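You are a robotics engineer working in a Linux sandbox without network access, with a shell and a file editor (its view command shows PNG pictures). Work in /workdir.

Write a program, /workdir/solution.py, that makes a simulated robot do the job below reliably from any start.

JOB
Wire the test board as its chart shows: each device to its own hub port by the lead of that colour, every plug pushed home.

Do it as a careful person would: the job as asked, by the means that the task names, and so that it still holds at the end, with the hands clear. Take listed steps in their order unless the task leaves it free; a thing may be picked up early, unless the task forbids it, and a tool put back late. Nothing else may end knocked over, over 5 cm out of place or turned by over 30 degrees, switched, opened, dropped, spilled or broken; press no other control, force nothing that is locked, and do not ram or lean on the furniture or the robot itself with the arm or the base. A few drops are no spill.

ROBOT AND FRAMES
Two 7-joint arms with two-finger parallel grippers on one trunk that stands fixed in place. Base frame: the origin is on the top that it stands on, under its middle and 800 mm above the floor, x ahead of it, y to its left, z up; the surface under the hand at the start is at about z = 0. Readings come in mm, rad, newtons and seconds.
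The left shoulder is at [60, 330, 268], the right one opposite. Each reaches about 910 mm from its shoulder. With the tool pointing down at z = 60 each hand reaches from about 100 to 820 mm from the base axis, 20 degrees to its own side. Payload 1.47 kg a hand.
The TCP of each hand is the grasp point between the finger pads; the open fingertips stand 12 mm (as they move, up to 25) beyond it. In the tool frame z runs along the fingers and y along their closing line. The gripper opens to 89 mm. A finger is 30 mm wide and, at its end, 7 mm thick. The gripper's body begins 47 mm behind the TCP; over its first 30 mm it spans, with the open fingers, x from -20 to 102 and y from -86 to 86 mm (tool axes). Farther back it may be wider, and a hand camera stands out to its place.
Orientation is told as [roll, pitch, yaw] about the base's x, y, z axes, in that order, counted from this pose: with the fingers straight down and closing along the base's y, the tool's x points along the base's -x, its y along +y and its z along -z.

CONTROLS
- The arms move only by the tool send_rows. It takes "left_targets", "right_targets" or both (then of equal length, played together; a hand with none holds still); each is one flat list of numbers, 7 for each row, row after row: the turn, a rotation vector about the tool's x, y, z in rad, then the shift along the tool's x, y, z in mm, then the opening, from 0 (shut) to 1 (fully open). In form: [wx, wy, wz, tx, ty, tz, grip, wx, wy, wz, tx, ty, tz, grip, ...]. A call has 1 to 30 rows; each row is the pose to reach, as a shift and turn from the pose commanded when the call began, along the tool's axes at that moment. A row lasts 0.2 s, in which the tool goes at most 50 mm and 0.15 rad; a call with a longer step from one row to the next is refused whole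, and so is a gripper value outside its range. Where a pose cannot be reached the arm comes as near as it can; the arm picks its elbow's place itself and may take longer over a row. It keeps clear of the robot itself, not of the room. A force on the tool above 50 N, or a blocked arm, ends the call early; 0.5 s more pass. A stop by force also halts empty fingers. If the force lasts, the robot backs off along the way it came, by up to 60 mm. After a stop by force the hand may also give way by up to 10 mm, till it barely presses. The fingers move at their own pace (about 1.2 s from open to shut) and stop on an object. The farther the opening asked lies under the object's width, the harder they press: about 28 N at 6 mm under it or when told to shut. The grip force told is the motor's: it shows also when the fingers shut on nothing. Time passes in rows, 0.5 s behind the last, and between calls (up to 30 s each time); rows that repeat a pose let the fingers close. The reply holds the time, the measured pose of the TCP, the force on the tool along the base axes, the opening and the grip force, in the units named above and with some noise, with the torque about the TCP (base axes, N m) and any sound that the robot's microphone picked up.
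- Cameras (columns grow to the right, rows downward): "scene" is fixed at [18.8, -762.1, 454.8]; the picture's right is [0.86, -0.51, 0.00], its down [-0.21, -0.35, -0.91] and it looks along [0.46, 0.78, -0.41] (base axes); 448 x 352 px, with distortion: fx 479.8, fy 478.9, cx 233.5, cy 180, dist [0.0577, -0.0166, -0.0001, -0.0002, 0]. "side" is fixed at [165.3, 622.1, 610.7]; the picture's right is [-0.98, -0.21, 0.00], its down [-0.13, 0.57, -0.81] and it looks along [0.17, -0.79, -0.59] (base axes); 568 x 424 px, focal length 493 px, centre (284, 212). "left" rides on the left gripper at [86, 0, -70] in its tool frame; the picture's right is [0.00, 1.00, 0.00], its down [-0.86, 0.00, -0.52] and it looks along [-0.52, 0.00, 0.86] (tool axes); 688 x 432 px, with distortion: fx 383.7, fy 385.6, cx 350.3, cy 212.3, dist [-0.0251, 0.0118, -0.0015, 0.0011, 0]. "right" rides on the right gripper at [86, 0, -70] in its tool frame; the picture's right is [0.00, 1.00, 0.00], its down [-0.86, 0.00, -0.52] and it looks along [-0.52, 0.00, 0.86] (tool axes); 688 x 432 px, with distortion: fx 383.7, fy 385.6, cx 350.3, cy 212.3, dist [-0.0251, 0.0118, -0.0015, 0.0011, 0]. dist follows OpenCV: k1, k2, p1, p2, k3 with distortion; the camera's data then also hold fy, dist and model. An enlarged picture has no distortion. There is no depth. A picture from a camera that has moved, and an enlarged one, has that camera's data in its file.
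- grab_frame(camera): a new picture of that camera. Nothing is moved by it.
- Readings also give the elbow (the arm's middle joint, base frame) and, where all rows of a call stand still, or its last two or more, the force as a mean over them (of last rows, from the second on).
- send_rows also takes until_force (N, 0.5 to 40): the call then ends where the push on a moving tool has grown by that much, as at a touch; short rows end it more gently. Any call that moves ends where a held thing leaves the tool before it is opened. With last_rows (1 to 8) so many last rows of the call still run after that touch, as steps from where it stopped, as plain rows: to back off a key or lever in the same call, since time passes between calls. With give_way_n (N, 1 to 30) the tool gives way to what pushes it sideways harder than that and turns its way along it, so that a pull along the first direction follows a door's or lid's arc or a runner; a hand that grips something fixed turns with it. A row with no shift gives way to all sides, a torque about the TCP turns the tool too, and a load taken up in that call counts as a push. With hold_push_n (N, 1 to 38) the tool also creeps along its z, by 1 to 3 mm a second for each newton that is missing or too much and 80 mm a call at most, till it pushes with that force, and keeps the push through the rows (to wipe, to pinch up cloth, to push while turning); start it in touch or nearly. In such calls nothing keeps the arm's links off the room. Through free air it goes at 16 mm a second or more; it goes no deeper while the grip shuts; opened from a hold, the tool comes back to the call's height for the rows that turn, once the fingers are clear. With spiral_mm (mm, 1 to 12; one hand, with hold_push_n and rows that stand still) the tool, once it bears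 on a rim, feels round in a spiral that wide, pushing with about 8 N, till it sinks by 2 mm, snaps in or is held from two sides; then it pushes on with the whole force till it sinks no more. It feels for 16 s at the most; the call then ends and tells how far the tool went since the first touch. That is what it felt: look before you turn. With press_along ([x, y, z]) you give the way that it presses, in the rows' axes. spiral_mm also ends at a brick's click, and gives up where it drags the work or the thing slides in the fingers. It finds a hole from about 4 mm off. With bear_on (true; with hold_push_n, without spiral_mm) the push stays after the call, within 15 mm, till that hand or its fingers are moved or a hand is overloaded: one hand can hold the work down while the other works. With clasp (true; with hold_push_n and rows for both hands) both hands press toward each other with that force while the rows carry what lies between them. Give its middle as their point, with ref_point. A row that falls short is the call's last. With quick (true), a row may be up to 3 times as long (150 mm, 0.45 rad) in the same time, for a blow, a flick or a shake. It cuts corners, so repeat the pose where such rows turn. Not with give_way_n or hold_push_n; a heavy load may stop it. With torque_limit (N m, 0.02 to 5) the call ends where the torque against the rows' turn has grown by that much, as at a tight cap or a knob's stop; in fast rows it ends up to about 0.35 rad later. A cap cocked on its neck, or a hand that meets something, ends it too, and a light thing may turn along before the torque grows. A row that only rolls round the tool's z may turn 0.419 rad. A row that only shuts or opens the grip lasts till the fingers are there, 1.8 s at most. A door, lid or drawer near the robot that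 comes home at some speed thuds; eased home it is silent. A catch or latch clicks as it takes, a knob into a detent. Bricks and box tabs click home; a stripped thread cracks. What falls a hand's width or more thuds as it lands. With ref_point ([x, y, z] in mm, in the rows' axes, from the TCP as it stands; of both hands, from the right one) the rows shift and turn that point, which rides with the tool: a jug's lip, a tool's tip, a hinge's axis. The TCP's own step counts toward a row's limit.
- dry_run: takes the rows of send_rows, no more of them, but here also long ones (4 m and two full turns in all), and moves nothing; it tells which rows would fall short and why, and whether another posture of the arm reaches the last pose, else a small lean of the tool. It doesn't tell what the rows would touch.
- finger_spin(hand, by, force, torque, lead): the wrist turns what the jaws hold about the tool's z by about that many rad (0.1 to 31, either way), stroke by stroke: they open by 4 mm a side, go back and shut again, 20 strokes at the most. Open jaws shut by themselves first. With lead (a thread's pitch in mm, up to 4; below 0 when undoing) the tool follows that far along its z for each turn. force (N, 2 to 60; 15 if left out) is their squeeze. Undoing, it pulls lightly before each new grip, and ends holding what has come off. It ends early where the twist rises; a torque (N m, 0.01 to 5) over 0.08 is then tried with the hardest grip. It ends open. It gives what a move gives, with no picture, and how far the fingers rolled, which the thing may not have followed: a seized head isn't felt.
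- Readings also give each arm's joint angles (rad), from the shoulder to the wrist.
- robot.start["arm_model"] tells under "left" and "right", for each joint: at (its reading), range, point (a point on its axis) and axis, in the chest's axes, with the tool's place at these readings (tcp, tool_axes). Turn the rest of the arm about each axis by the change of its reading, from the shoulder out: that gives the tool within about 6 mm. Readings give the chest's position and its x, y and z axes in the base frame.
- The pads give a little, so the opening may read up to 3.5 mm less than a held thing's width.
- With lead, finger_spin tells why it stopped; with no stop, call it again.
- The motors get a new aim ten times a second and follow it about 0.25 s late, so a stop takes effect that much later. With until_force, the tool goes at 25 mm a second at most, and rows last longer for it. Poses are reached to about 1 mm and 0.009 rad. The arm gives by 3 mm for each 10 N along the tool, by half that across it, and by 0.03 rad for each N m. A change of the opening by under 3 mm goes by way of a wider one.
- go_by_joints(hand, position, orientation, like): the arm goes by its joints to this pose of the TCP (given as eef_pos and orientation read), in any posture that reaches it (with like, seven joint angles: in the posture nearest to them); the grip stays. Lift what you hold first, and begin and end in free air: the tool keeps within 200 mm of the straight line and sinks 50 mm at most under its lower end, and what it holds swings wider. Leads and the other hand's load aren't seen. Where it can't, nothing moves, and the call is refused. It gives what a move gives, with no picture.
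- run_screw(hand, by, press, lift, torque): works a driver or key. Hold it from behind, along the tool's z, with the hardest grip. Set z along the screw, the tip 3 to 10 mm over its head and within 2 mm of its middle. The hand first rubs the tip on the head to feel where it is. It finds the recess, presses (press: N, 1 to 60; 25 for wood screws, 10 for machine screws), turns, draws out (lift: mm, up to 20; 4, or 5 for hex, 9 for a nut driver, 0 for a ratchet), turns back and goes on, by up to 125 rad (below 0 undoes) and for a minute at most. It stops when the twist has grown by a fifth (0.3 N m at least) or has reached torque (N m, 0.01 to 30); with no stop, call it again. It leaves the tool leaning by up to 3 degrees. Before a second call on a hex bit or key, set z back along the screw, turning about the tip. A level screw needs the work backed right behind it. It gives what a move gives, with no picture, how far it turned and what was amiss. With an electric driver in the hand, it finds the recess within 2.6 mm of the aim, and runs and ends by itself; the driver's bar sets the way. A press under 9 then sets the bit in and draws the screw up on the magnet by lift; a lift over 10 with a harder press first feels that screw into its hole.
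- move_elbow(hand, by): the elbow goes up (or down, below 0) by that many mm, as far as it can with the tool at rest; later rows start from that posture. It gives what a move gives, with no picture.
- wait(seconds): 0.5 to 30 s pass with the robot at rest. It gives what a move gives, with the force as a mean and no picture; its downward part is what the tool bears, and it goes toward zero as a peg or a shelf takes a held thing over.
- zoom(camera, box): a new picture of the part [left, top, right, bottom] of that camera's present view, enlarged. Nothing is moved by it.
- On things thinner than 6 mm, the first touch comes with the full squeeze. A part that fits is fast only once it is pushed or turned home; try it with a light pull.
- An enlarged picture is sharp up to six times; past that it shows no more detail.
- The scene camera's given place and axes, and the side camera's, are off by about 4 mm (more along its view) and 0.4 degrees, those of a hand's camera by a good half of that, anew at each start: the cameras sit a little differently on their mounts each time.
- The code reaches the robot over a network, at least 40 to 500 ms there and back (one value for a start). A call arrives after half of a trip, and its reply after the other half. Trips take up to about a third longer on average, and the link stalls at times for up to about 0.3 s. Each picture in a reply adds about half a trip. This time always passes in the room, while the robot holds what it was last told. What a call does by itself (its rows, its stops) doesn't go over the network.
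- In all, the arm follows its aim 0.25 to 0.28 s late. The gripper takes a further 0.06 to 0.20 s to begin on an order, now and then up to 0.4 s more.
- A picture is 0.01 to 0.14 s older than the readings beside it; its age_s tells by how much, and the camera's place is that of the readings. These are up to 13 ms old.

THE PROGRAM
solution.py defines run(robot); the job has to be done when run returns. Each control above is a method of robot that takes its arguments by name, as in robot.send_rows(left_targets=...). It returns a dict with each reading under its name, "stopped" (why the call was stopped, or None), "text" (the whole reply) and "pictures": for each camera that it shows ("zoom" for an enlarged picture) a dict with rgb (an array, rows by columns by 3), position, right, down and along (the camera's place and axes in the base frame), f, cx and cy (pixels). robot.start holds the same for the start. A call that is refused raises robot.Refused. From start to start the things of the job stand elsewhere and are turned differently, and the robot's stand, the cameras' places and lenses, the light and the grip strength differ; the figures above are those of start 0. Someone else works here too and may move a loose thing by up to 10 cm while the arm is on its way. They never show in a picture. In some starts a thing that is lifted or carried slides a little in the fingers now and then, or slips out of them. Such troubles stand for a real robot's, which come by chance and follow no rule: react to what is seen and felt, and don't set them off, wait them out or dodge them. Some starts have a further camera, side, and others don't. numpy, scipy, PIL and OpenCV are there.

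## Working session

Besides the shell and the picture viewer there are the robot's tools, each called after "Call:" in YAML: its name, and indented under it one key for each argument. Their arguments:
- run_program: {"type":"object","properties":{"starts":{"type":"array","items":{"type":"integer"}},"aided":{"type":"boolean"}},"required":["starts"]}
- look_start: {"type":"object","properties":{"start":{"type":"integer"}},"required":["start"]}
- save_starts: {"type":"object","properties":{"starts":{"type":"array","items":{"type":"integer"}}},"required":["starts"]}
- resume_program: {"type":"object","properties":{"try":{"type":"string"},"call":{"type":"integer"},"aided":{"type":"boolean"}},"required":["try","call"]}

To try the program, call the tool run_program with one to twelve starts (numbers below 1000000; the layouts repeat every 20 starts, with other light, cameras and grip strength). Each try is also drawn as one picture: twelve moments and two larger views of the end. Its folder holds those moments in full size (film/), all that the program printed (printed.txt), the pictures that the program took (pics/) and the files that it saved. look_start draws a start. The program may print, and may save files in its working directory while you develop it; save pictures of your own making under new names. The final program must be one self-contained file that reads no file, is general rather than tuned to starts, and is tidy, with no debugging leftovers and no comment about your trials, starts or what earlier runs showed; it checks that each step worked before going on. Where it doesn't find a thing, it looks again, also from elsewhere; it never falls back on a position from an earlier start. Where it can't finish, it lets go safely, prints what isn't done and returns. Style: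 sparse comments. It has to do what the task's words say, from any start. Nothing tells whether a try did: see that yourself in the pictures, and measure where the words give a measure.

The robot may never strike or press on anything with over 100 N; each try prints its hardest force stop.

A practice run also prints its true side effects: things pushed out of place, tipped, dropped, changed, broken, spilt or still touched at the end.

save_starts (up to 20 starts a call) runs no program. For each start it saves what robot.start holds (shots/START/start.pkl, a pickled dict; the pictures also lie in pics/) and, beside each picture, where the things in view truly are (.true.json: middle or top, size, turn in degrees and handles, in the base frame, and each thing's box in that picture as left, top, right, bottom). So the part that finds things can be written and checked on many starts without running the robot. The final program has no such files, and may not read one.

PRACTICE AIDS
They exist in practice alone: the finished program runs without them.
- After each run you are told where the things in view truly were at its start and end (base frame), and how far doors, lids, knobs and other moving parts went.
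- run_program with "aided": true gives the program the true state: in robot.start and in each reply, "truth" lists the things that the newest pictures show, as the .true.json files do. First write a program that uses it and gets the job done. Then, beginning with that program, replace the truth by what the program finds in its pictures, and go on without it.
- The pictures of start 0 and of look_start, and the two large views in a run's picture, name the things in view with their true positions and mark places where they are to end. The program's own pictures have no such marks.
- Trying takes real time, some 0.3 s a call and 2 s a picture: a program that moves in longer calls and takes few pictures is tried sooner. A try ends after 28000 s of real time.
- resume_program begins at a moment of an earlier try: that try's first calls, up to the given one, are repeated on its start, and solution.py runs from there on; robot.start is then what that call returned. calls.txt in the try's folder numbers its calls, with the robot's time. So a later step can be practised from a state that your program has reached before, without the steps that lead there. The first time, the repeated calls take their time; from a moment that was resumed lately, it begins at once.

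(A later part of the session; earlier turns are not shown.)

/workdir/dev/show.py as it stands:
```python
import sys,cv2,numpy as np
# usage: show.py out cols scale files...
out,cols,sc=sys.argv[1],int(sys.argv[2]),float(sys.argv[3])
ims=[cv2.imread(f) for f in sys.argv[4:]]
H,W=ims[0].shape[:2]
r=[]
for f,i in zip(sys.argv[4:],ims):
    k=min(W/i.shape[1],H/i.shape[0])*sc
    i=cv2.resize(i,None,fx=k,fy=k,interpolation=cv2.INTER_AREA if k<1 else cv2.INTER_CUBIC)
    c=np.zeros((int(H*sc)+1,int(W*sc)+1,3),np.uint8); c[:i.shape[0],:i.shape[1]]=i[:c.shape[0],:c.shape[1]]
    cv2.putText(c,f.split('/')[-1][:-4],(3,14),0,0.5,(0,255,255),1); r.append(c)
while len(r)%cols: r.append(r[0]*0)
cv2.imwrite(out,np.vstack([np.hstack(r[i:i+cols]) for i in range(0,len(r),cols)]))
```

```bash
cd /workdir; D=$(ls -d runs/* | tail -1); cat $D/printed.txt | grep -v '^left\|^chest' | cut -c1-200; ls $D/pics/*.png;  python3 dev/show.py v/a.png 3 .8 $(ls $D/pics/*.png | grep -v 000_)
```

```text
move left [300. 300. 330.] -> [299.3, 299.7, 329.7] [-0.002, -0.002, -0.002] F [-0.2, -0.8, 0.6] w 88.8 0.0 t 2.2 None []
move right [ 387. -277.  127.] -> [387.9, -276.4, 128.5] [0.0, 0.0, -0.141] F [0.1, 0.2, 0.2] w 30.9 0.0 t 4.2 None []
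move right [ 437. -277.  107.] -> [415.0, -280.0, 110.5] [0.005, 0.405, -0.136] F [0.3, 0.2, -0.3] w 30.9 0.0 t 6.7 stopped in row 4 (right hand): the arm was blocked (hand on something outside); the 
move right [ 387. -277.   67.] -> [385.8, -276.5, 66.5] [-0.003, 0.0, -0.142] F [-0.6, 0.2, -0.4] w 30.9 0.1 t 8.6 None []
move right [ 384.  -276.6   27.5] -> [386.5, -277.1, 28.6] [0.005, 0.002, -0.143] F [0.3, -0.6, 0.0] w 31.5 0.1 t 9.9 None []
move right [ 384.  -276.6   27.5] -> [382.9, -276.1, 27.6] [-0.004, 0.003, -0.132] F [1.2, -0.1, 0.2] w 31.5 0.0 t 11.1 None []
move right [ 384.  -276.6   27.5] -> [383.8, -276.8, 26.5] [0.002, -0.009, -0.142] F [-0.6, 0.2, 0.0] w 31.5 0.0 t 12.2 None []
move right [ 383.8 -276.8   26.5] -> [383.8, -276.7, 26.5] [0.002, -0.009, -0.142] F [-0.5, -1.0, 0.3] w 14.0 28.1 t 14.8 None []
t: 14.8
right_eef_pos: [383.8, -276.7, 26.5]
right_orientation: [0.002, -0.009, -0.142]
right_wrist_force: [-0.5, -1.0, 0.3]
right_mean force: [-0.02, 0.01, 0.1]
right_moment: [0.01, -0.01, 0.02]
right_grip_width: 14.0
right_finger_force: 28.1
right_joint angles: [1.667, -0.438, -1.655, 2.704, -0.885, 0.576, -2.203]
right_elbow: [126.7, -456.1, 531.3]
right joints allow a turn about the tool's z of: [5.76, -1.047]
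hardest press of base, trunk or arm so far: 52 N
stops so far: 1
move right [ 387. -277.   87.] -> [387.6, -277.3, 87.1] [0.004, 0.005, -0.141] F [-0.1, -0.1, 0.0] w 14.0 27.8 t 16.3 None []
move right [ 415.  -281.7   61. ] -> [415.5, -282.7, 61.1] [-0.007, -0.003, 0.003] F [0.0, -1.1, 0.8] w 14.0 27.9 t 18.2 None []
move right [ 415.  -281.7   61. ] -> [414.7, -281.2, 61.4] [0.005, 0.0, -0.005] F [0.3, 0.1, 0.7] w 14.0 27.4 t 19.4 None []
move right [ 415.  -281.7   61. ] -> [415.0, -281.2, 60.6] [-0.003, 0.004, 0.003] F [-0.4, 0.4, -0.4] w 14.0 27.8 t 20.5 None []
move right [ 420.  -281.7   61. ] -> [419.9, -282.1, 61.5] [0.005, 0.0, 0.004] F [-0.4, -0.1, -0.4] w 14.0 27.5 t 23.0 None []
move right [ 422.  -281.7   61. ] -> [421.7, -281.6, 60.8] [-0.004, 0.004, -0.005] F [0.0, 0.3, -0.1] w 14.0 27.6 t 24.4 None []
move right [ 424.  -281.7   61. ] -> [423.8, -281.9, 60.6] [0.0, -0.009, 0.003] F [0.5, -0.2, -0.3] w 14.0 28.2 t 25.7 None []
move right [ 426.  -281.7   61. ] -> [426.5, -281.8, 60.7] [-0.004, 0.003, -0.005] F [0.0, -1.0, 0.0] w 14.0 27.9 t 27.1 None []
move right [ 428.  -281.7   61. ] -> [426.6, -281.3, 60.3] [0.004, 0.002, 0.004] F [-2.1, 0.5, 0.5] w 14.0 28.2 t 28.5 None []
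move right [ 430.  -281.7   61. ] -> [427.0, -281.3, 60.1] [0.003, 0.008, 0.005] F [-9.4, -1.0, 1.5] w 14.0 27.7 t 29.9 None []
move right [ 432.  -281.7   61. ] -> [427.2, -281.3, 59.8] [-0.005, 0.012, -0.004] F [-15.6, -0.5, 2.4] w 14.0 28.1 t 31.2 None []
move right [ 434.  -281.7   61. ] -> [427.5, -281.5, 59.6] [-0.002, 0.012, 0.002] F [-31.5, -2.1, 7.7] w 14.0 28.5 t 32.6 None []
move right [ 426.  -281.7   61. ] -> [427.3, -281.6, 59.5] [0.0, 0.005, 0.002] F [-26.1, -0.1, -0.4] w 14.0 27.8 t 35.0 None []
move right [ 424.5 -281.7   61. ] -> [431.2, -284.8, 59.8] [0.0, -0.01, -0.01] F [-8.3, -4.1, -12.2] w 14.0 28.0 t 36.4 None []
move right [ 423.  -281.7   61. ] -> [429.6, -284.7, 62.9] [-0.003, -0.014, -0.009] F [5.7, -5.2, -14.8] w 14.0 28.2 t 37.8 None []
move right [ 421.5 -281.7   61. ] -> [421.8, -276.9, 66.3] [0.007, -0.014, 0.018] F [0.5, -1.1, 0.7] w 14.0 27.8 t 39.1 None []
move right [ 420.  -281.7   61. ] -> [420.1, -281.5, 61.2] [0.004, -0.001, 0.0] F [-1.1, 0.4, 0.7] w 14.0 27.8 t 40.5 None []
move right [ 418.5 -281.7   61. ] -> [418.8, -281.8, 61.2] [-0.003, 0.002, 0.0] F [-0.1, -0.3, -0.1] w 14.0 27.8 t 41.8 None []
move right [ 417.  -281.7   61. ] -> [416.8, -281.4, 60.1] [-0.003, 0.002, 0.0] F [-0.5, 0.6, -0.5] w 14.0 28.1 t 43.2 None []
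move right [ 415.5 -281.7   61. ] -> [415.4, -281.9, 61.2] [0.004, -0.002, 0.0] F [1.2, -0.1, 0.3] w 14.0 27.5 t 44.5 None []
move right [ 414.  -281.7   61. ] -> [414.2, -281.5, 61.0] [0.004, -0.002, 0.0] F [0.0, -0.5, 0.1] w 14.0 27.5 t 45.9 None []
move right [ 412.5 -281.7   61. ] -> [412.4, -282.2, 60.9] [-0.003, 0.002, 0.0] F [-0.5, 0.4, 0.0] w 14.0 27.4 t 47.2 None []
move right [ 411.  -281.7   61. ] -> [411.7, -281.7, 60.9] [-0.003, 0.002, 0.0] F [0.4, -0.8, -0.1] w 14.0 27.6 t 48.6 None []
move right [ 409.5 -281.7   61. ] -> [408.8, -281.6, 61.3] [0.004, -0.004, 0.0] F [-0.3, 0.2, -0.3] w 14.0 27.7 t 49.9 None []
move right [ 408.  -281.7   61. ] -> [407.8, -281.8, 61.1] [-0.005, 0.002, 0.0] F [-0.4, -0.2, -0.7] w 14.0 28.1 t 51.3 None []
runs/003_start0/pics/000_left.png
runs/003_start0/pics/000_right.png
runs/003_start0/pics/000_scene.png
runs/003_start0/pics/000_side.png
runs/003_start0/pics/005_right.png
runs/003_start0/pics/007_right.png
runs/003_start0/pics/012_right.png
runs/003_start0/pics/014_right.png
runs/003_start0/pics/016_right.png
runs/003_start0/pics/017_zoom.png
runs/003_start0/pics/022_right.png
runs/003_start0/pics/023_zoom.png
runs/003_start0/pics/024_zoom.png
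runs/003_start0/pics/035_right.png
runs/003_start0/pics/036_zoom.png
runs/003_start0/pics/037_zoom.png
```

View /workdir/v/a.png

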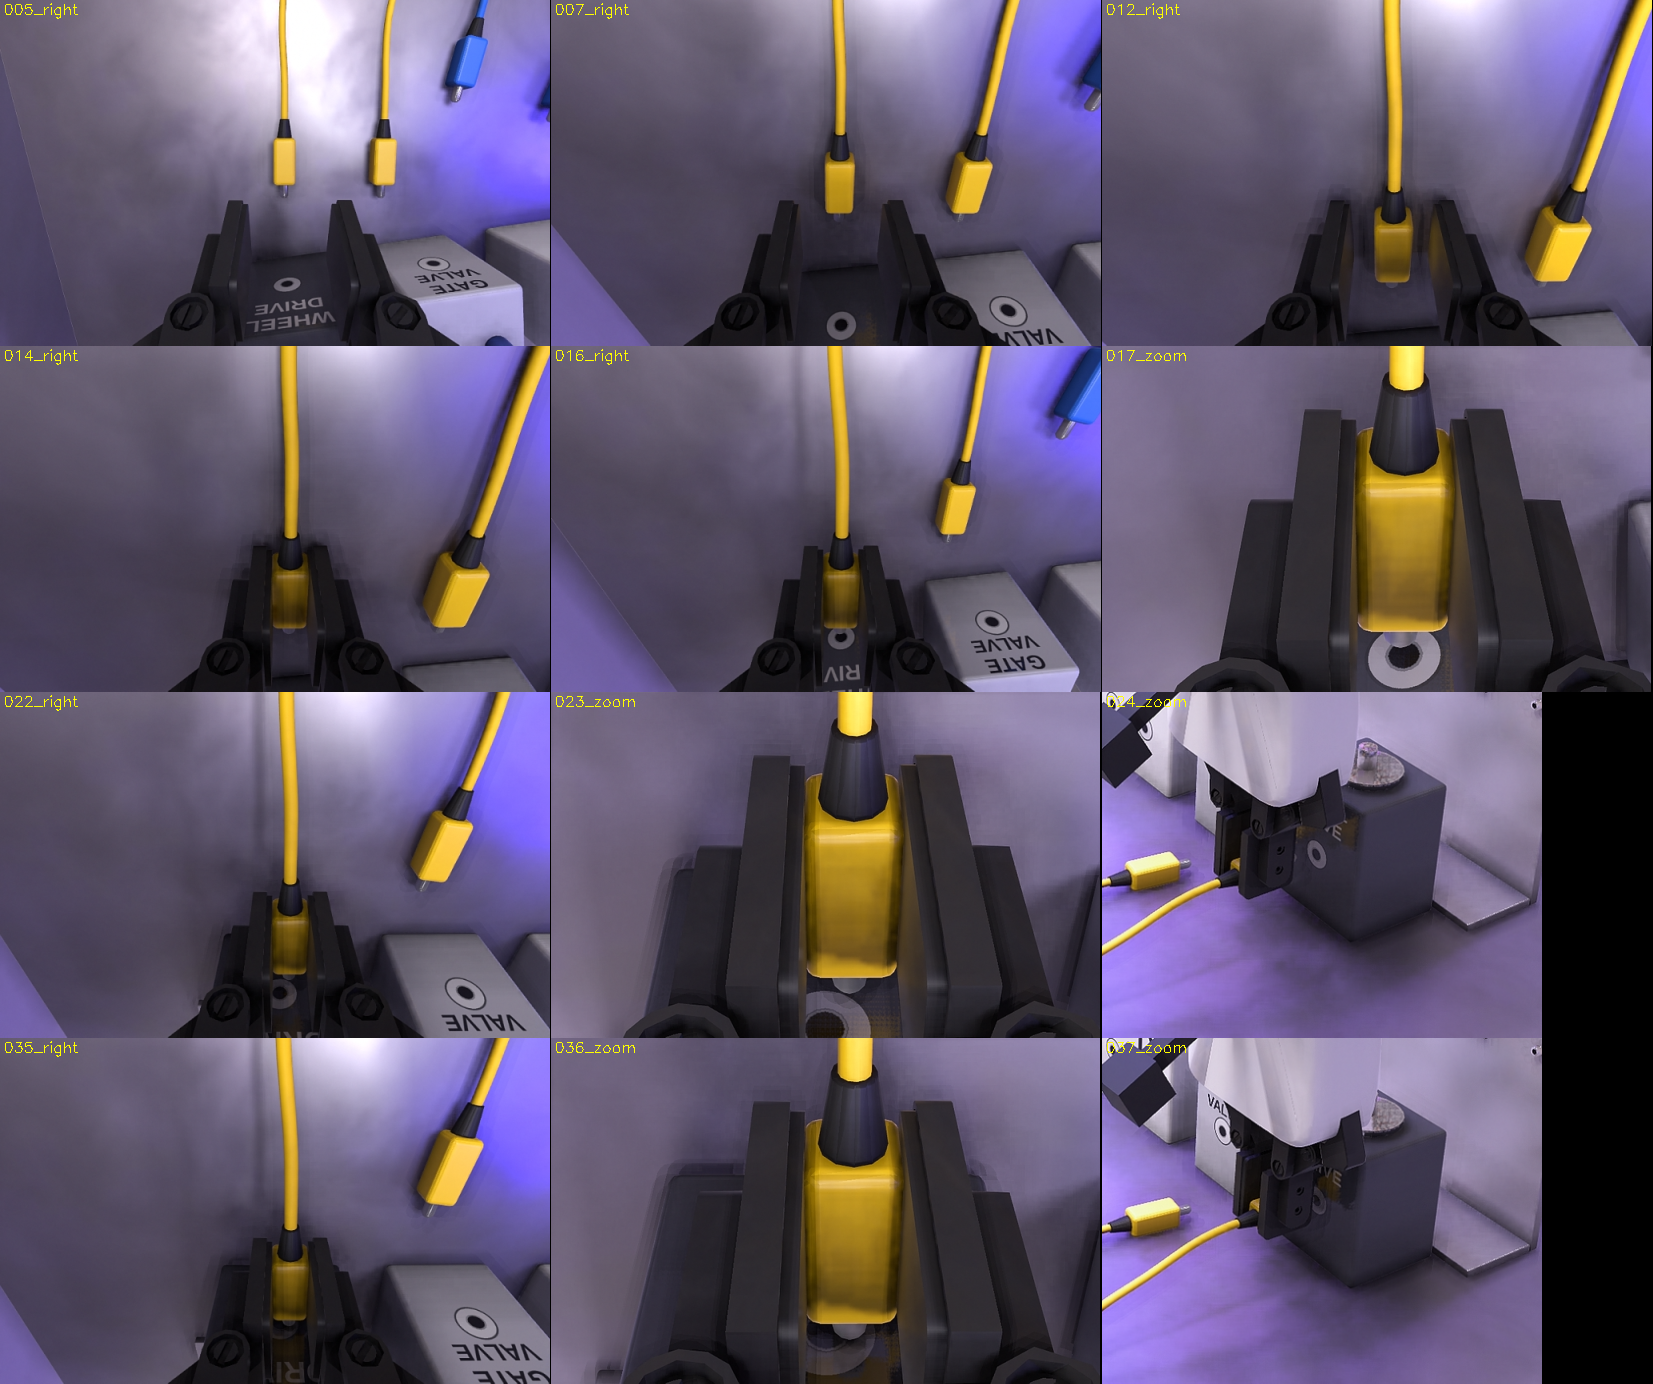

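```bash
cd /workdir; cat > dev/lib1.py <<'E'
import numpy as np, pickle, time
from scipy.spatial.transform import Rotation as Rot
R0 = np.diag([-1., 1., -1.])
def rot(roll=0, pitch=0, yaw=0):
    return Rot.from_euler('xyz', [roll, pitch, yaw]).as_matrix() @ R0
class Arm:
    def __init__(s, robot, h):
        s.r = robot; s.h=h; s.last = robot.start; s.g = float(np.clip(s.last[h+'_grip_width']/89,0,1)); s.sync()
    def sync(s):
        s.p,s.R=s.pose()
    def pose(s):
        return np.array(s.last[s.h + '_eef_pos'], float), rot(*s.last[s.h + '_orientation'])
    def move(s, p=None, R=None, g=None, step=40., hold=0, quiet=False, **kw):
        h=s.h
        p = s.p if p is None else np.array(p, float)
        R = s.R if R is None else R
        if g is not None: s.g = g
        d = s.R.T @ (p - s.p); w = Rot.from_matrix(s.R.T @ R).as_rotvec()
        n = int(max(1, np.ceil(np.linalg.norm(d) / step), np.ceil(np.linalg.norm(w) / .13)))
        n = min(n,30-hold)
        rows = [list(w * k / n) + list(d * k / n) + [s.g] for k in range(1, n + 1)]
        rows += [rows[-1]] * hold
        L=s.last = s.r.send_rows(**{h + '_targets': [float(v) for r in rows for v in r]}, **kw)
        m,Rm=s.pose()
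        extra=[l for l in L['text'].split('\n') if not l.startswith(('left','right','chest','t:'))]
        if not quiet or extra: print(np.round(p,1),'err',np.round(m-p,1),np.round(Rot.from_matrix(Rm@R.T).as_rotvec()*1000),'F',L.get(h+'_mean force',L[h+'_wrist_force']),'w',L[h+'_grip_width'],'t',L['t'],extra or '')
        if L['stopped'] or 'hold_push_n' in kw: s.sync()
        else: s.p,s.R=p,R
        return L
    def snap(s, cam=None, box=None):
        cam=cam or s.h
        r = s.r.grab_frame(camera=cam) if box is None else s.r.zoom(camera=cam, box=box)
        s.truth=r.get('truth')
        return r['pictures'][cam if box is None else 'zoom']
E
cat > dev/e3.py <<'E'
S=dict(reader=165,photo=80,A=-3,B=-41,C=-79,D=-117,gate=-200,wheel=-285)
def things(a):
    t=a.truth
    return t['things'] if isinstance(t,dict) else t
def run(robot):
    l=Arm(robot,'left'); a=Arm(robot,'right')
    l.move([300,420,420],rot())
    done=[]
    for k,(col,which,s) in enumerate([('green',1,'photo'),('green',0,'C'),('red',1,'A'),('red',0,'gate'),('yellow',1,'B'),('yellow',0,'reader'),('blue',1,'D'),('blue',0,'wheel')]):
        a.move([270,-50,330],rot(0,.3,0),g=1,quiet=True)
        a.snap()
        P=[t for t in things(a) if t['name']==col+' plug' and t['centre'][2]<30]
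        P.sort(key=lambda t:t['centre'][1]); t=P[-1] if which else P[0]
        print('==',col,s,t)
        yaw=np.radians(t['yaw']+90); c=np.array(t['centre']); u=np.array([np.cos(yaw),np.sin(yaw),0]); R=rot(0,0,yaw)
        a.move(c+[0,0,120],R,g=.3)
        g=c-4*u; g[2]=30
        a.move(g+[0,0,20],R)
        a.move(g,R,until_force=6,step=5)
        a.move(g=0)
        zz=a.pose()[0][2]-c[2]
        a.move(g+[0,0,70],R)
        tgt=np.array([405,S[s],40+zz])
        a.move(tgt+[0,0,45],rot())
        a.move(tgt); a.move(tgt+[8,0,0],step=4); a.move(tgt+[16,0,0],step=4)
        if k==0:
            for x in np.arange(423,446,1.):
                r=a.move([x,tgt[1],tgt[2]],hold=2)
                if r['right_wrist_force'][0]<-28: break
            a.snap(box=[250,220,450,380])
            for x in np.arange(x-1,420,-1.5):
                r=a.move([x,tgt[1],tgt[2]],hold=2)
        if k%2==0:
            a.move(tgt+[45,0,0],step=2,until_force=25)
            a.move(hold=3)
        else:
            r=a.move(hold=3,hold_push_n=22,spiral_mm=4,press_along=[-1,0,0])
            a.move(hold=3)
        print(a.pose()[0])
        a.move(g=.27)
        a.move(a.p+[-3,0,0]); a.move(a.p+[0,0,70])
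    a.move([270,-50,330],rot(0,.3,0),g=1,quiet=True)
    a.snap()
E
cat dev/lib1.py dev/e3.py > solution.py
```

```text
(no output)
```

Call:
run_program:
  starts: [0]
  aided: true

```text
start 0: the program ran to its end; ended at 269 s after 171 calls; force stops 0; side effects: none; picture: runs/004_start0/film.png
truly, at the start (base frame, mm): green lead middle [210.0, 193.0, 3.0]; green plug middle [338.0, 163.0, 7.0], turned -118.0 degrees; green plug middle [308.0, 106.0, 7.0], turned -118.0 degrees; red lead middle [212.0, -13.0, 5.0]; red plug middle [334.0, 17.0, 7.0], turned -95.0 degrees; red plug middle [342.0, -48.0, 7.0], turned -90.0 degrees; blue lead middle [238.0, -72.0, 3.0]; blue plug middle [365.0, -91.0, 7.0], turned -117.0 degrees; blue plug middle [342.0, -155.0, 7.0], turned -111.0 degrees; yellow lead middle [266.0, -226.0, 3.0]; yellow plug middle [396.0, -213.0, 7.0], turned -98.0 degrees; yellow plug middle [387.0, -277.0, 7.0], turned -98.0 degrees; blue chip capsule middle [162.0, 215.0, 6.0], turned 180.0 degrees
truly, at the end (base frame, mm): green lead middle [312.0, -24.0, 14.0]; green plug middle [439.0, 80.0, 40.0], turned -90.0 degrees; green plug middle [409.0, -121.0, 8.0], turned -80.0 degrees; red lead middle [290.0, 7.0, 11.0]; red plug middle [439.0, -3.0, 40.0], turned -90.0 degrees; red plug middle [366.0, -72.0, 7.0], turned -105.0 degrees; blue lead middle [295.0, -226.0, 13.0]; blue plug middle [375.0, -95.0, 7.0], turned -55.0 degrees; blue plug middle [438.0, -285.0, 41.0], turned -90.0 degrees; yellow lead middle [341.0, 61.0, 28.0]; yellow plug middle [439.0, -41.0, 40.0], turned -90.0 degrees; yellow plug middle [438.0, 165.0, 41.0], turned -89.0 degrees; carrier leaflet middle [449.0, 520.0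, 133.0], turned -90.0 degrees; blue chip capsule middle [224.0, 193.0, 6.0], turned -85.0 degrees
   72.] err [ 0.2 -1.2 -0.1] [ 0.  2. -7.] F [0.2, -0.3, -0.3] w 0.0 t 232.1 
[ 421. -117.   72.] err [ 0.7 -0.9 -0.1] [ 0.  0. -7.] F [0.0, -0.6, -0.2] w 0.0 t 233.3 
[ 450. -117.   72.] err [-10.   -0.3   0. ] [-5.  4. -2.] F [-0.5, 0.7, 0.4] w 0.0 t 237.3 ["stopped in row 15 (right hand): the force on the tool changed by as much as was asked; the commanded pose now lies on the row's line, as far along as the tool got"]
[ 440.  -117.3   72. ] err [0. 0. 0.] [0. 1. 0.] F [-0.71, 0.01, 0.26] w 0.0 t 238.8 
[ 440.  -117.3   72. ]
[ 440.  -117.3   72. ] err [ 0.  -0.1  0. ] [ 8. -4. -0.] F [-0.14, -0.08, 0.12] w 24.1 t 240.6 
[ 437.  -117.3   72. ] err [-0.2 -0.8 -0.1] [ 8. -4. -0.] F [1.0, 0.2, -0.2] w 24.1 t 241.6 
[ 437.  -117.3  142. ] err [ 0.4 -1.8 -1.4] [ 3. -4. -0.] F [-0.6, -0.3, -0.2] w 24.1 t 242.7 
== blue wheel {'name': 'blue plug', 'centre': [342.0, -155.0, 7.0], 'size': [14.0, 14.0, 52.0], 'yaw': -111.0, 'tilt': 90, 'foot_top_z': [0.0, 14.0]}
[ 342. -155.  127.] err [-0.2  0.2 -0.9] [3. 1. 2.] F [-0.1, 0.0, 0.1] w 26.1 t 247.2 
[ 338.3 -153.6   50. ] err [ 0.3 -0.9 -1. ] [1. 2. 2.] F [-0.5, 0.2, -0.5] w 26.1 t 248.3 
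[ 338.3 -153.6   30. ] err [ 0.7 -0.3 -0.5] [ 4. -1.  4.] F [-0.2, -0.4, 0.1] w 26.1 t 249.9 
[ 338.3 -153.6   30. ] err [ 0.8 -0.3 -0.4] [ 4. -1.  2.] F [0.01, 0.04, -0.01] w 14.0 t 251.5 
[ 338.3 -153.6  100. ] err [-0.5 -1.6 -1.5] [ 4. -1.  2.] F [-0.7, -0.1, -0.3] w 14.0 t 252.6 
[ 405.  -285.   107.6] err [-1.1 -2.2 -0.9] [ 7. -0. -4.] F [-0.2, -0.6, -0.9] w 14.0 t 254.2 
[ 405.  -285.    62.6] err [ 0.3 -0.7 -1. ] [ 7. -2. -4.] F [-0.7, -0.2, -0.8] w 14.0 t 255.3 
[ 413.  -285.    62.6] err [-0.9 -0.5 -0.9] [ 5. -0. -5.] F [0.4, -0.2, -0.5] w 14.0 t 256.5 
[ 421.  -285.    62.6] err [-1.  -1.  -1.1] [ 7. -0. -5.] F [-1.1, 0.0, 0.1] w 14.0 t 257.6 
[ 421.  -285.    62.6] err [15.3 -0.4  1. ] [10. 42.  1.] F [-8.67, 0.46, 3.14] w 14.0 t 261.3 ['the right tool went since the first touch: [7.4, -0.2, 1.0]', 'heard: snap', 'stopped in row 4 (right hand): it sank and bears again, or is held from two sides; the commanded pose is now the measured one']
[ 436.3 -285.4   63.6] err [0. 0. 0.] [-0.  1.  1.] F [-0.91, 0.32, 0.27] w 14.0 t 262.8 
[ 436.3 -285.4   63.6]
[ 436.3 -285.4   63.6] err [0. 0. 0.] [ 0. -0.  1.] F [-0.16, 0.11, -0.09] w 24.4 t 264.2 
[ 433.3 -285.4   63.6] err [0.6 0.1 0.1] [ 0. -0.  1.] F [0.5, -0.6, 0.1] w 24.4 t 265.1 
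[ 433.3 -285.4  133.6] err [-1.5 -0.8 -0.6] [ 1. -2.  1.] F [0.0, 0.1, -0.1] w 24.4 t 266.3
```

```bash
cd /workdir; D=$(ls -d runs/* | tail -1); cat $D/printed.txt | head -85 | cut -c1-330;  python3 dev/show.py v/a.png 3 .8 $(ls $D/pics/*.png | grep -v 000_)
```

```text
[300. 420. 420.] err [0.8 0.1 1.1] [0. 0. 0.] F [-0.2, -0.8, 0.5] w 88.8 t 3.5 
== green photo {'name': 'green plug', 'centre': [338.0, 163.0, 7.0], 'size': [14.0, 14.0, 52.0], 'yaw': -118.0, 'tilt': 90, 'foot_top_z': [0.0, 14.0]}
[338. 163. 127.] err [0.5 0.5 1.2] [ 4.  3. -3.] F [-0.3, 0.2, 1.0] w 26.8 t 9.3 
[334.5 164.9  50. ] err [ 0.9 -0.1  1.2] [ 2.  4. -3.] F [0.6, 0.5, -0.4] w 26.8 t 10.7 
[334.5 164.9  30. ] err [0.6 0.7 1.3] [ 3.  1. -3.] F [0.1, 0.2, -0.7] w 26.8 t 12.2 
[334.5 164.9  30. ] err [0.6 0.6 1.2] [ 4.  3. -3.] F [-0.18, -0.06, -0.04] w 14.0 t 13.8 
[334.5 164.9 100. ] err [0.4 0.7 0.6] [ 4.  3. -3.] F [-0.2, 0.1, -0.5] w 14.0 t 15.7 
[405.   80.  109.2] err [ 0.8  0.5 -0.4] [ 2.  2. -2.] F [-0.2, 0.0, -0.4] w 14.0 t 17.4 
[405.   80.   64.2] err [ 0.6  0.4 -0.9] [ 2.  2. -4.] F [-0.4, 0.2, -0.7] w 14.0 t 18.7 
[413.   80.   64.2] err [0.4 0.6 0.5] [ 2.  2. -4.] F [-0.6, 0.1, -0.5] w 14.0 t 19.9 
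[421.   80.   64.2] err [ 1.1  0.5 -0.5] [ 2.  2. -4.] F [0.5, -0.4, -1.5] w 14.0 t 21.0 
[423.   80.   64.2] err [ 0.4  0.9 -0.4] [ 2.  2. -4.] F [0.24, 0.25, -0.22] w 14.0 t 22.4 
[424.   80.   64.2] err [ 0.   0.3 -0.5] [ 2.  2. -4.] F [0.18, -0.02, -0.13] w 14.0 t 23.8 
[425.   80.   64.2] err [ 0.2  0.9 -0.5] [ 2.  2. -4.] F [0.08, 0.0, 0.2] w 14.0 t 25.1 
[426.   80.   64.2] err [ 0.1 -0.1 -0.3] [ 0.  2. -4.] F [-1.1, -1.25, 1.05] w 14.0 t 26.5 
[427.   80.   64.2] err [0.3 0.  0. ] [ 0.  2. -4.] F [-1.86, -1.51, 1.09] w 14.0 t 27.8 
[428.   80.   64.2] err [-0.2  0.   0.1] [ 0.  3. -4.] F [-2.86, -1.42, 1.22] w 14.0 t 29.2 
[429.   80.   64.2] err [-1.3  0.  -0.2] [ 0.  3. -4.] F [-3.66, -1.82, 1.25] w 14.0 t 30.5 
[430.   80.   64.2] err [-1.4  0.1  0. ] [-2.  5. -6.] F [-5.01, -2.62, 2.68] w 14.0 t 31.9 
[431.   80.   64.2] err [-2.3  0.1  0.1] [-3.  7. -5.] F [-5.92, -3.18, 2.8] w 14.0 t 33.2 
[432.   80.   64.2] err [-2.5 -0.1  0. ] [-2.  7. -4.] F [-6.02, -2.12, 2.91] w 14.0 t 34.6 
[433.   80.   64.2] err [-3.2 -0.1  0. ] [-2.  7. -4.] F [-6.78, -3.24, 3.29] w 14.0 t 35.9 
[434.   80.   64.2] err [-3.9  0.3  0.2] [-5.  9. -5.] F [-8.1, -4.37, 4.19] w 14.0 t 37.3 
[435.   80.   64.2] err [-4.5  0.2  0.2] [-5. 11. -3.] F [-9.0, -4.81, 4.75] w 14.0 t 38.7 
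[436.   80.   64.2] err [-5.   0.2  0.1] [-5. 11. -3.] F [-9.47, -4.51, 4.73] w 14.0 t 40.0 
[437.   80.   64.2] err [-5.4  0.3  0.2] [-7. 12. -4.] F [-11.79, -5.85, 6.12] w 14.0 t 41.4 
[438.   80.   64.2] err [-4.1  0.3  0. ] [-5. 11. -2.] F [-8.97, -4.17, 4.3] w 14.0 t 42.8 
[439.   80.   64.2] err [-4.6  0.3  0. ] [-5. 11. -4.] F [-8.96, -4.56, 4.52] w 14.0 t 44.1 ['heard: snap']
[440.   80.   64.2] err [-4.5  0.1  0.1] [-5. 11. -2.] F [-10.0, -5.04, 5.15] w 14.0 t 45.5 
[441.   80.   64.2] err [-5.5  0.1  0.1] [-5. 11. -2.] F [-11.14, -5.27, 6.14] w 14.0 t 46.9 
[442.   80.   64.2] err [-6.5  0.2  0.1] [-7. 12. -2.] F [-13.24, -6.63, 6.7] w 14.0 t 48.2 
[443.   80.   64.2] err [-7.4  0.1  0.1] [-7. 12. -2.] F [-14.42, -6.26, 7.5] w 14.0 t 49.6 
[444.   80.   64.2] err [-8.4  0.2  0.2] [-9. 16. -2.] F [-17.35, -7.9, 8.66] w 14.0 t 51.0 
[445.   80.   64.2] err [-9.4  0.2  0.2] [-9. 16.  0.] F [-18.02, -7.92, 8.84] w 14.0 t 52.3 
[444.   80.   64.2] err [-8.4  0.2  0.2] [-9. 16. -2.] F [-17.62, -8.05, 9.03] w 14.0 t 54.0 
[442.5  80.   64.2] err [-6.9  0.2  0.1] [-7. 14. -2.] F [-14.49, -5.97, 7.76] w 14.0 t 55.4 
[441.   80.   64.2] err [-5.4  0.2  0.1] [-7. 12. -2.] F [-13.37, -6.59, 6.61] w 14.0 t 56.7 
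[439.5  80.   64.2] err [-4.   0.1  0. ] [-5. 11. -2.] F [-10.27, -4.92, 5.54] w 14.0 t 58.1 
[438.   80.   64.2] err [-2.6  0.1 -0.1] [-4.  7. -3.] F [-5.92, -3.51, 3.85] w 14.0 t 59.5 
[436.5  80.   64.2] err [-1.1  0.  -0.1] [-2.  5. -4.] F [-3.19, -1.71, 1.84] w 14.0 t 60.8 
[435.   80.   64.2] err [ 0.3  0.  -0.2] [ 0.  0. -4.] F [0.72, -1.49, 0.35] w 14.0 t 62.1 
[433.5  80.   64.2] err [ 1.7  0.  -0.2] [-0. -2. -5.] F [3.11, -1.74, -0.49] w 14.0 t 63.5 
[432.   80.   64.2] err [ 3.1  0.  -0.3] [ 2. -3. -5.] F [5.76, -0.33, -1.69] w 14.0 t 64.8 
[430.5  80.   64.2] err [ 4.3 -0.3 -0.4] [ 4. -7. -6.] F [8.6, 1.84, -3.1] w 14.0 t 66.2 
[429.   80.   64.2] err [ 4.5 -0.3 -0.4] [ 4. -7. -6.] F [9.08, 1.0, -3.06] w 14.0 t 67.6 
[427.5  80.   64.2] err [ 4.8  0.  -0.2] [ 4. -7. -6.] F [8.95, 1.17, -2.97] w 14.0 t 68.9 
[426.   80.   64.2] err [ 0.1  0.3 -0.3] [-2.  2. -6.] F [2.14, -1.36, -0.29] w 14.0 t 70.3 ['heard: pop']
[424.5  80.   64.2] err [ 0.1  0.4 -0.3] [ 2.  2. -4.] F [-0.28, -0.35, -0.04] w 14.0 t 71.7 
[423.   80.   64.2] err [ 0.   0.2 -0.2] [ 2.  2. -4.] F [-0.01, 0.07, -0.16] w 14.0 t 73.0 
[421.5  80.   64.2] err [ 0.8  0.6 -0.4] [ 2.  2. -4.] F [-0.01, 0.18, -0.36] w 14.0 t 74.4 
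[450.   80.   64.2] err [-14.6   0.1  -0.1] [-7.  7. -2.] F [-0.1, -1.0, 0.4] w 14.0 t 78.0 ['heard: snap', "stopped in row 14 (right hand): the force on the tool changed by as much as was asked; the commanded pose now lies on the row's line, as far along as the tool got"]
[435.4  80.1  64.1] err [ 0.  -0.1  0. ] [ 4. -2. -2.] F [-1.86, -1.84, 0.6] w 14.0 t 79.6 
[435.4  80.   64.1]
[435.4  80.1  64.1] err [ 0.8  0.7 -0.1] [13. -5. -1.] F [-0.73, -0.54, 0.53] w 24.1 t 81.0 
[432.4  80.1  64.1] err [ 0.6  0.3 -0.1] [13. -7. -1.] F [0.1, -0.2, 0.8] w 24.1 t 81.9 
[432.4  80.1 134.1] err [-0.1 -0.3 -0.1] [13. -7.  1.] F [0.2, 0.4, 0.2] w 24.1 t 83.2 
== green C {'name': 'green plug', 'centre': [408.0, 47.0, 7.0], 'size': [14.0, 14.0, 52.0], 'yaw': -82.0, 'tilt': 90, 'foot_top_z': [0.0, 14.0]}
[408.  47. 127.] err [-0.5 -0.9 -1.5] [ 6. -6.  3.] F [0.1, 0.5, -0.7] w 26.8 t 88.3 
[404.   46.4  50. ] err [-0.3 -0.6 -0.5] [ 6. -6.  3.] F [-0.3, 0.6, 0.6] w 26.8 t 89.7 
[404.   46.4  30. ] err [ 0.8  0.8 -0.7] [ 6. -6.  3.] F [0.5, 0.5, -1.1] w 26.8 t 91.2 
[404.   46.4  30. ] err [ 0.8  0.8 -0.7] [ 6. -6.  3.] F [-0.07, 0.02, -0.02] w 13.9 t 92.8 
[404.   46.4 100. ] err [-0.7  0.3 -0.6] [ 6. -6.  3.] F [-0.6, 0.7, -0.1] w 13.9 t 93.9 
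[405.  -79.  107.3] err [-0.8  0.2 -2.2] [11. -7.  3.] F [-0.2, 1.1, -0.3] w 13.9 t 95.5 
[405.  -79.   62.3] err [-0.1  1.2 -0.7] [ 7. -5.  0.] F [0.6, 0.4, -0.7] w 13.9 t 97.4 
[413.  -79.   62.3] err [ 0.   0.8 -0.9] [ 7. -5.  0.] F [0.1, 0.0, -0.9] w 13.9 t 98.6 
[421.  -79.   62.3] err [ 0.6  0.8 -0.1] [ 7. -5.  0.] F [-0.3, 1.0, 0.3] w 13.9 t 99.9 
[421.  -79.   62.3] err [15.4  0.4  1.3] [-22.  40.   2.] F [-8.94, -1.39, 2.51] w 13.9 t 103.6 ['the right tool went since the first touch: [7.5, 0.5, 1.0]', 'heard: snap', 'stopped in row 4 (right hand): it sank and bears again, or is held from two sides; the commanded pose is now the measured one']
[436.4 -78.6  63.6] err [0. 0. 0.] [0. 0. 0.] F [-0.75, -0.22, 0.32] w 13.9 t 105.2 
[436.4 -78.6  63.6]
[436.4 -78.6  63.6] err [ 0.   0.  -0.1] [0. 0. 0.] F [-0.12, 0.09, -0.28] w 23.9 t 106.5 
[433.4 -78.6  63.6] err [ 0.2 -0.1  0. ] [0. 0. 0.] F [0.3, 0.0, 1.0] w 23.9 t 107.5 
[433.4 -78.6 133.6] err [-0.3  0.2 -0.5] [ 1.  1. -0.] F [0.2, -0.1, -0.5] w 23.9 t 108.7 
== red A {'name': 'red plug', 'centre': [334.0, 17.0, 7.0], 'size': [14.0, 14.0, 52.0], 'yaw': -95.0, 'tilt': 90, 'foot_top_z': [0.0, 14.0]}
[334.  17. 127.] err [ 0.8 -0.9 -0.8] [-2.  5. -2.] F [0.7, -0.7, 0.3] w 26.9 t 114.0 
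[330.   17.3  50. ] err [ 0.2 -0.9 -0.8] [-2.  5.  0.] F [1.2, -0.3, -0.6] w 26.9 t 115.4 
[330.   17.3  30. ] err [ 0.1 -0.5  0.1] [ 0.  5. -2.] F [0.6, 0.7, -0.2] w 26.9 t 117.1 
[330.   17.3  30. ] err [ 0.1 -0.5  0.1] [ 0.  5. -2.] F [0.12, 0.24, -0.06] w 13.8 t 119.1 
[330.   17.3 100. ] err [-0.5 -1.7 -0.4] [0. 5. 0.] F [-1.0, -0.2, -0.4] w 13.8 t 120.2 
[405.   -3.  108.1] err [-0.6  1.9 -0.3] [-2.  7.  2.] F [0.6, 0.3, 0.5] w 13.8 t 121.4 
[405.   -3.   63.1] err [ 0.4  0.2 -1.1] [0. 3. 0.] F [-0.1, -1.1, -0.1] w 13.8 t 122.5 
[413.   -3.   63.1] err [ 0.2 -0.5 -0.7] [0. 3. 0.] F [-0.2, -0.2, 0.3] w 13.8 t 123.7 
[421.   -3.   63.1] err [ 0.3 -0.7 -0.4] [0. 3. 0.] F [-0.3, -0.1, -0.7] w 13.8 t 124.9 
[450.   -3.   63.1] err [-15.2  -0.1  -0.2] [-3. 10.  3.] F [-1.5, 0.2, -0.5] w 13.8 t 128.4 ['heard: snap', "stopped in row 14 (right hand): the force on the tool changed by as much as was asked; the commanded pose now lies on the row's line, as far along as the tool got"]
[434.8  -3.1  62.9] err [-0.3 -0.1 -0.2] [  1. -10.   2.] F [-1.34, 0.34, 0.16] w 13.8 t 129.9 
[434.5  -3.2  62.7]
```

View /workdir/v/a.png

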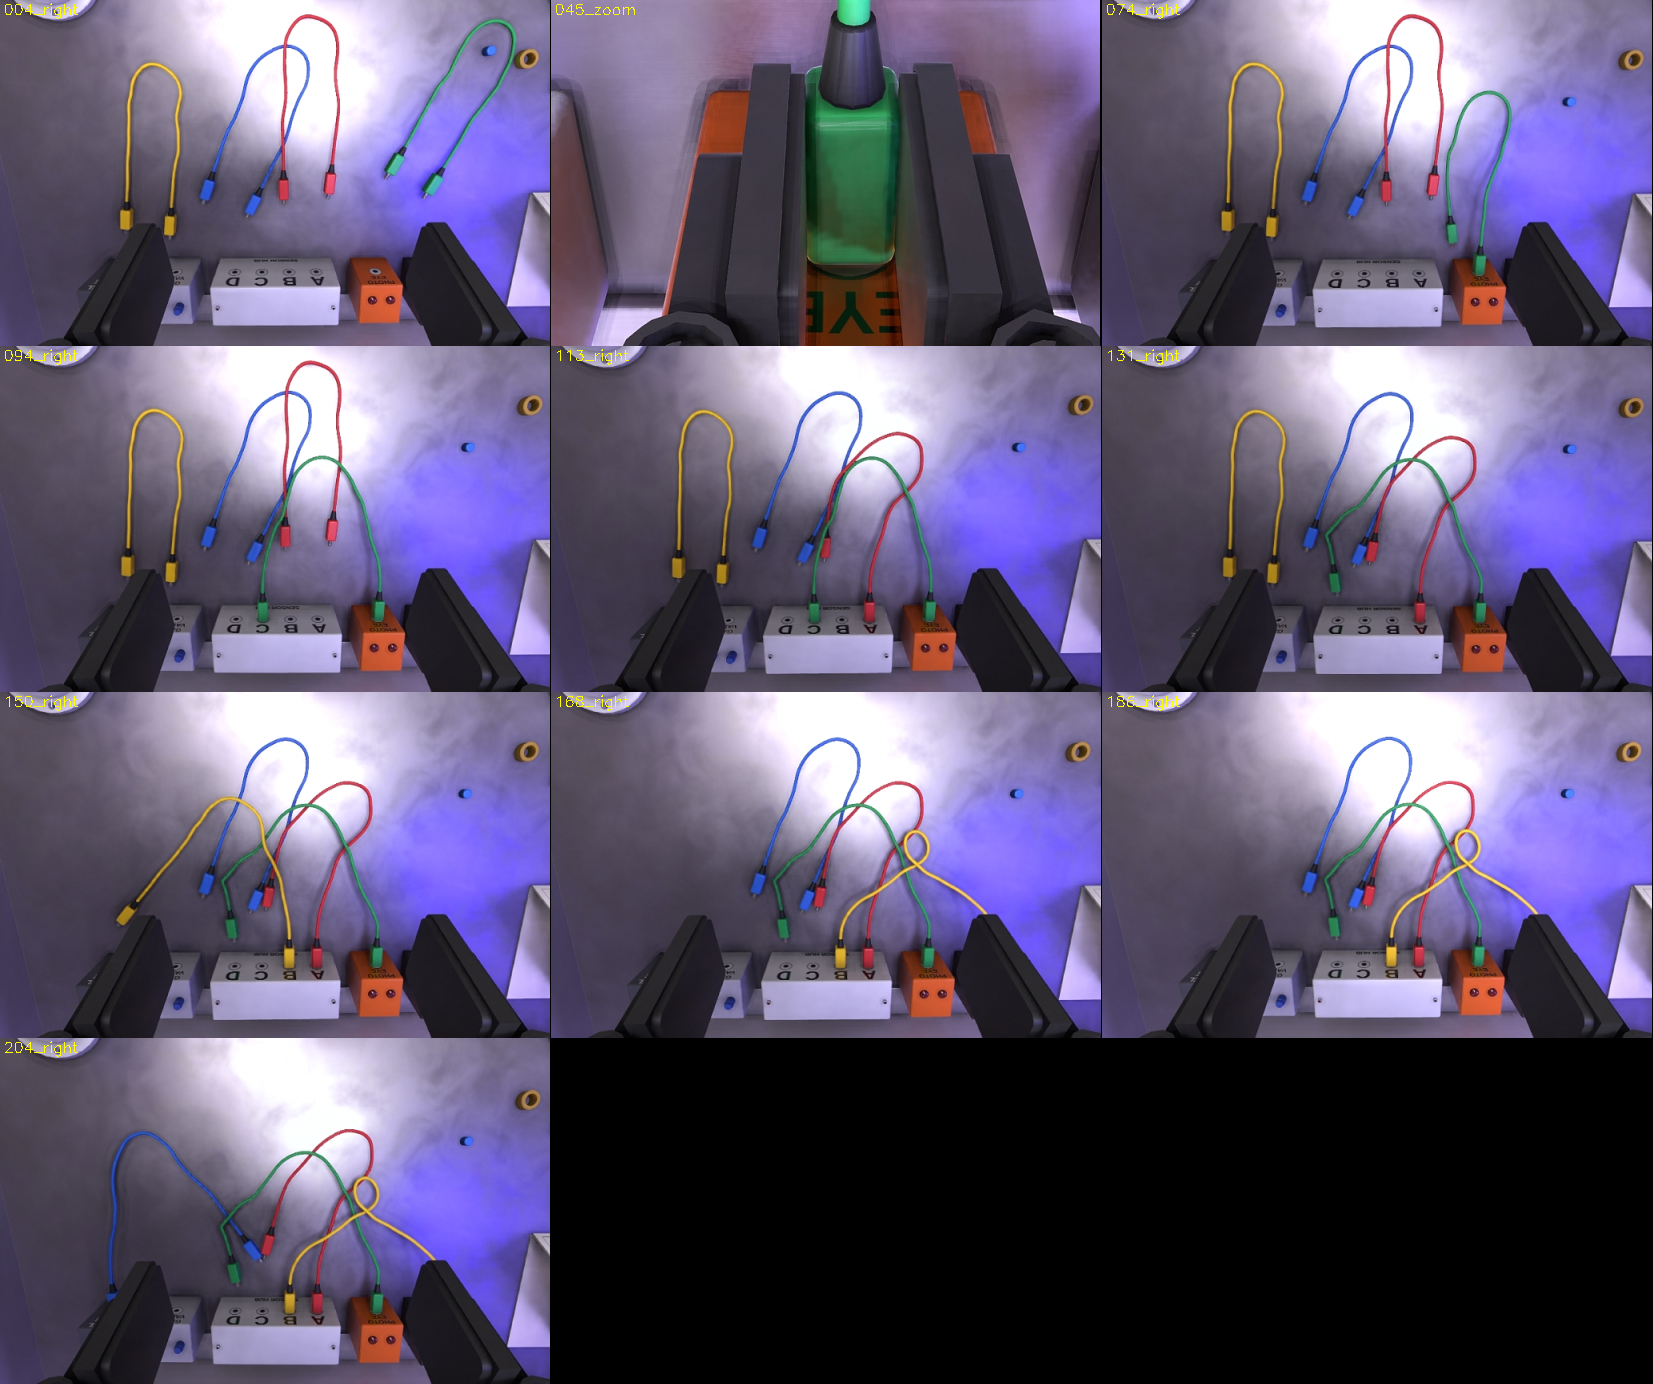

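```bash
cd /workdir; cat > dev/e4.py <<'E'
def look(a,cam,target,up=0.):
    cam=np.array(cam,float); d=np.array(target,float)-cam
    yaw=np.arctan2(d[1],d[0]); el=np.arctan2(-d[2],np.hypot(d[0],d[1]))
    R=rot(0,-(np.pi/2-el-0.5437)-up,yaw)
    a.move(cam-R@[86,0,-70],R,step=48)
    print(a.last['right_joint angles'],a.last['right_elbow'])
    a.snap()
def run(robot):
    l=Arm(robot,'left'); a=Arm(robot,'right')
    l.move([300,420,420],rot(),step=48)
    look(a,[180,-80,330],[455,-80,40])
    look(a,[200,-80,370],[550,-80,240],.15)
    look(a,[240,-60,200],[455,-60,40],.08)
    look(a,[270,90,190],[455,-20,40],.08)
    look(a,[290,100,270],[455,100,40],.08)
    a.move([270,90,330],rot(0,.33,0),step=48); a.snap()
    a.move([270,-170,330],rot(0,.33,0),step=48); a.snap()
    look(a,[290,-200,270],[455,-200,40],.08)
    look(a,[270,-210,190],[455,-120,40],.08)
    if abs(robot.start['right_eef_pos'][1]+194.9)<.3:
        for x in (260,330,400):
          for y in (-420,-340,-260,-150,0,200):
            out=[]
            for yaw in (-150,-90,-45,0,20,40,60,90):
                rows=[]
                for p,R in [([x,y,130],rot(0,0,np.radians(yaw/2))),([x,y,130],rot(0,0,np.radians(yaw))),([x,y,30],rot(0,0,np.radians(yaw)))]:
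                    rows+=list(Rot.from_matrix(a.R.T@R).as_rotvec())+list(a.R.T@(p-a.p))+[.3]
                try: r=robot.dry_run(right_targets=[float(v) for v in rows])
                except robot.Refused as e: print(e); continue
                print('DRY',x,y,yaw,r['text'].replace('\n',' | '),[k for k in r if k not in ('text','pictures')] if yaw==0 and y==0 else '')
E
cat dev/lib1.py dev/e4.py > solution.py
```

```text
(no output)
```

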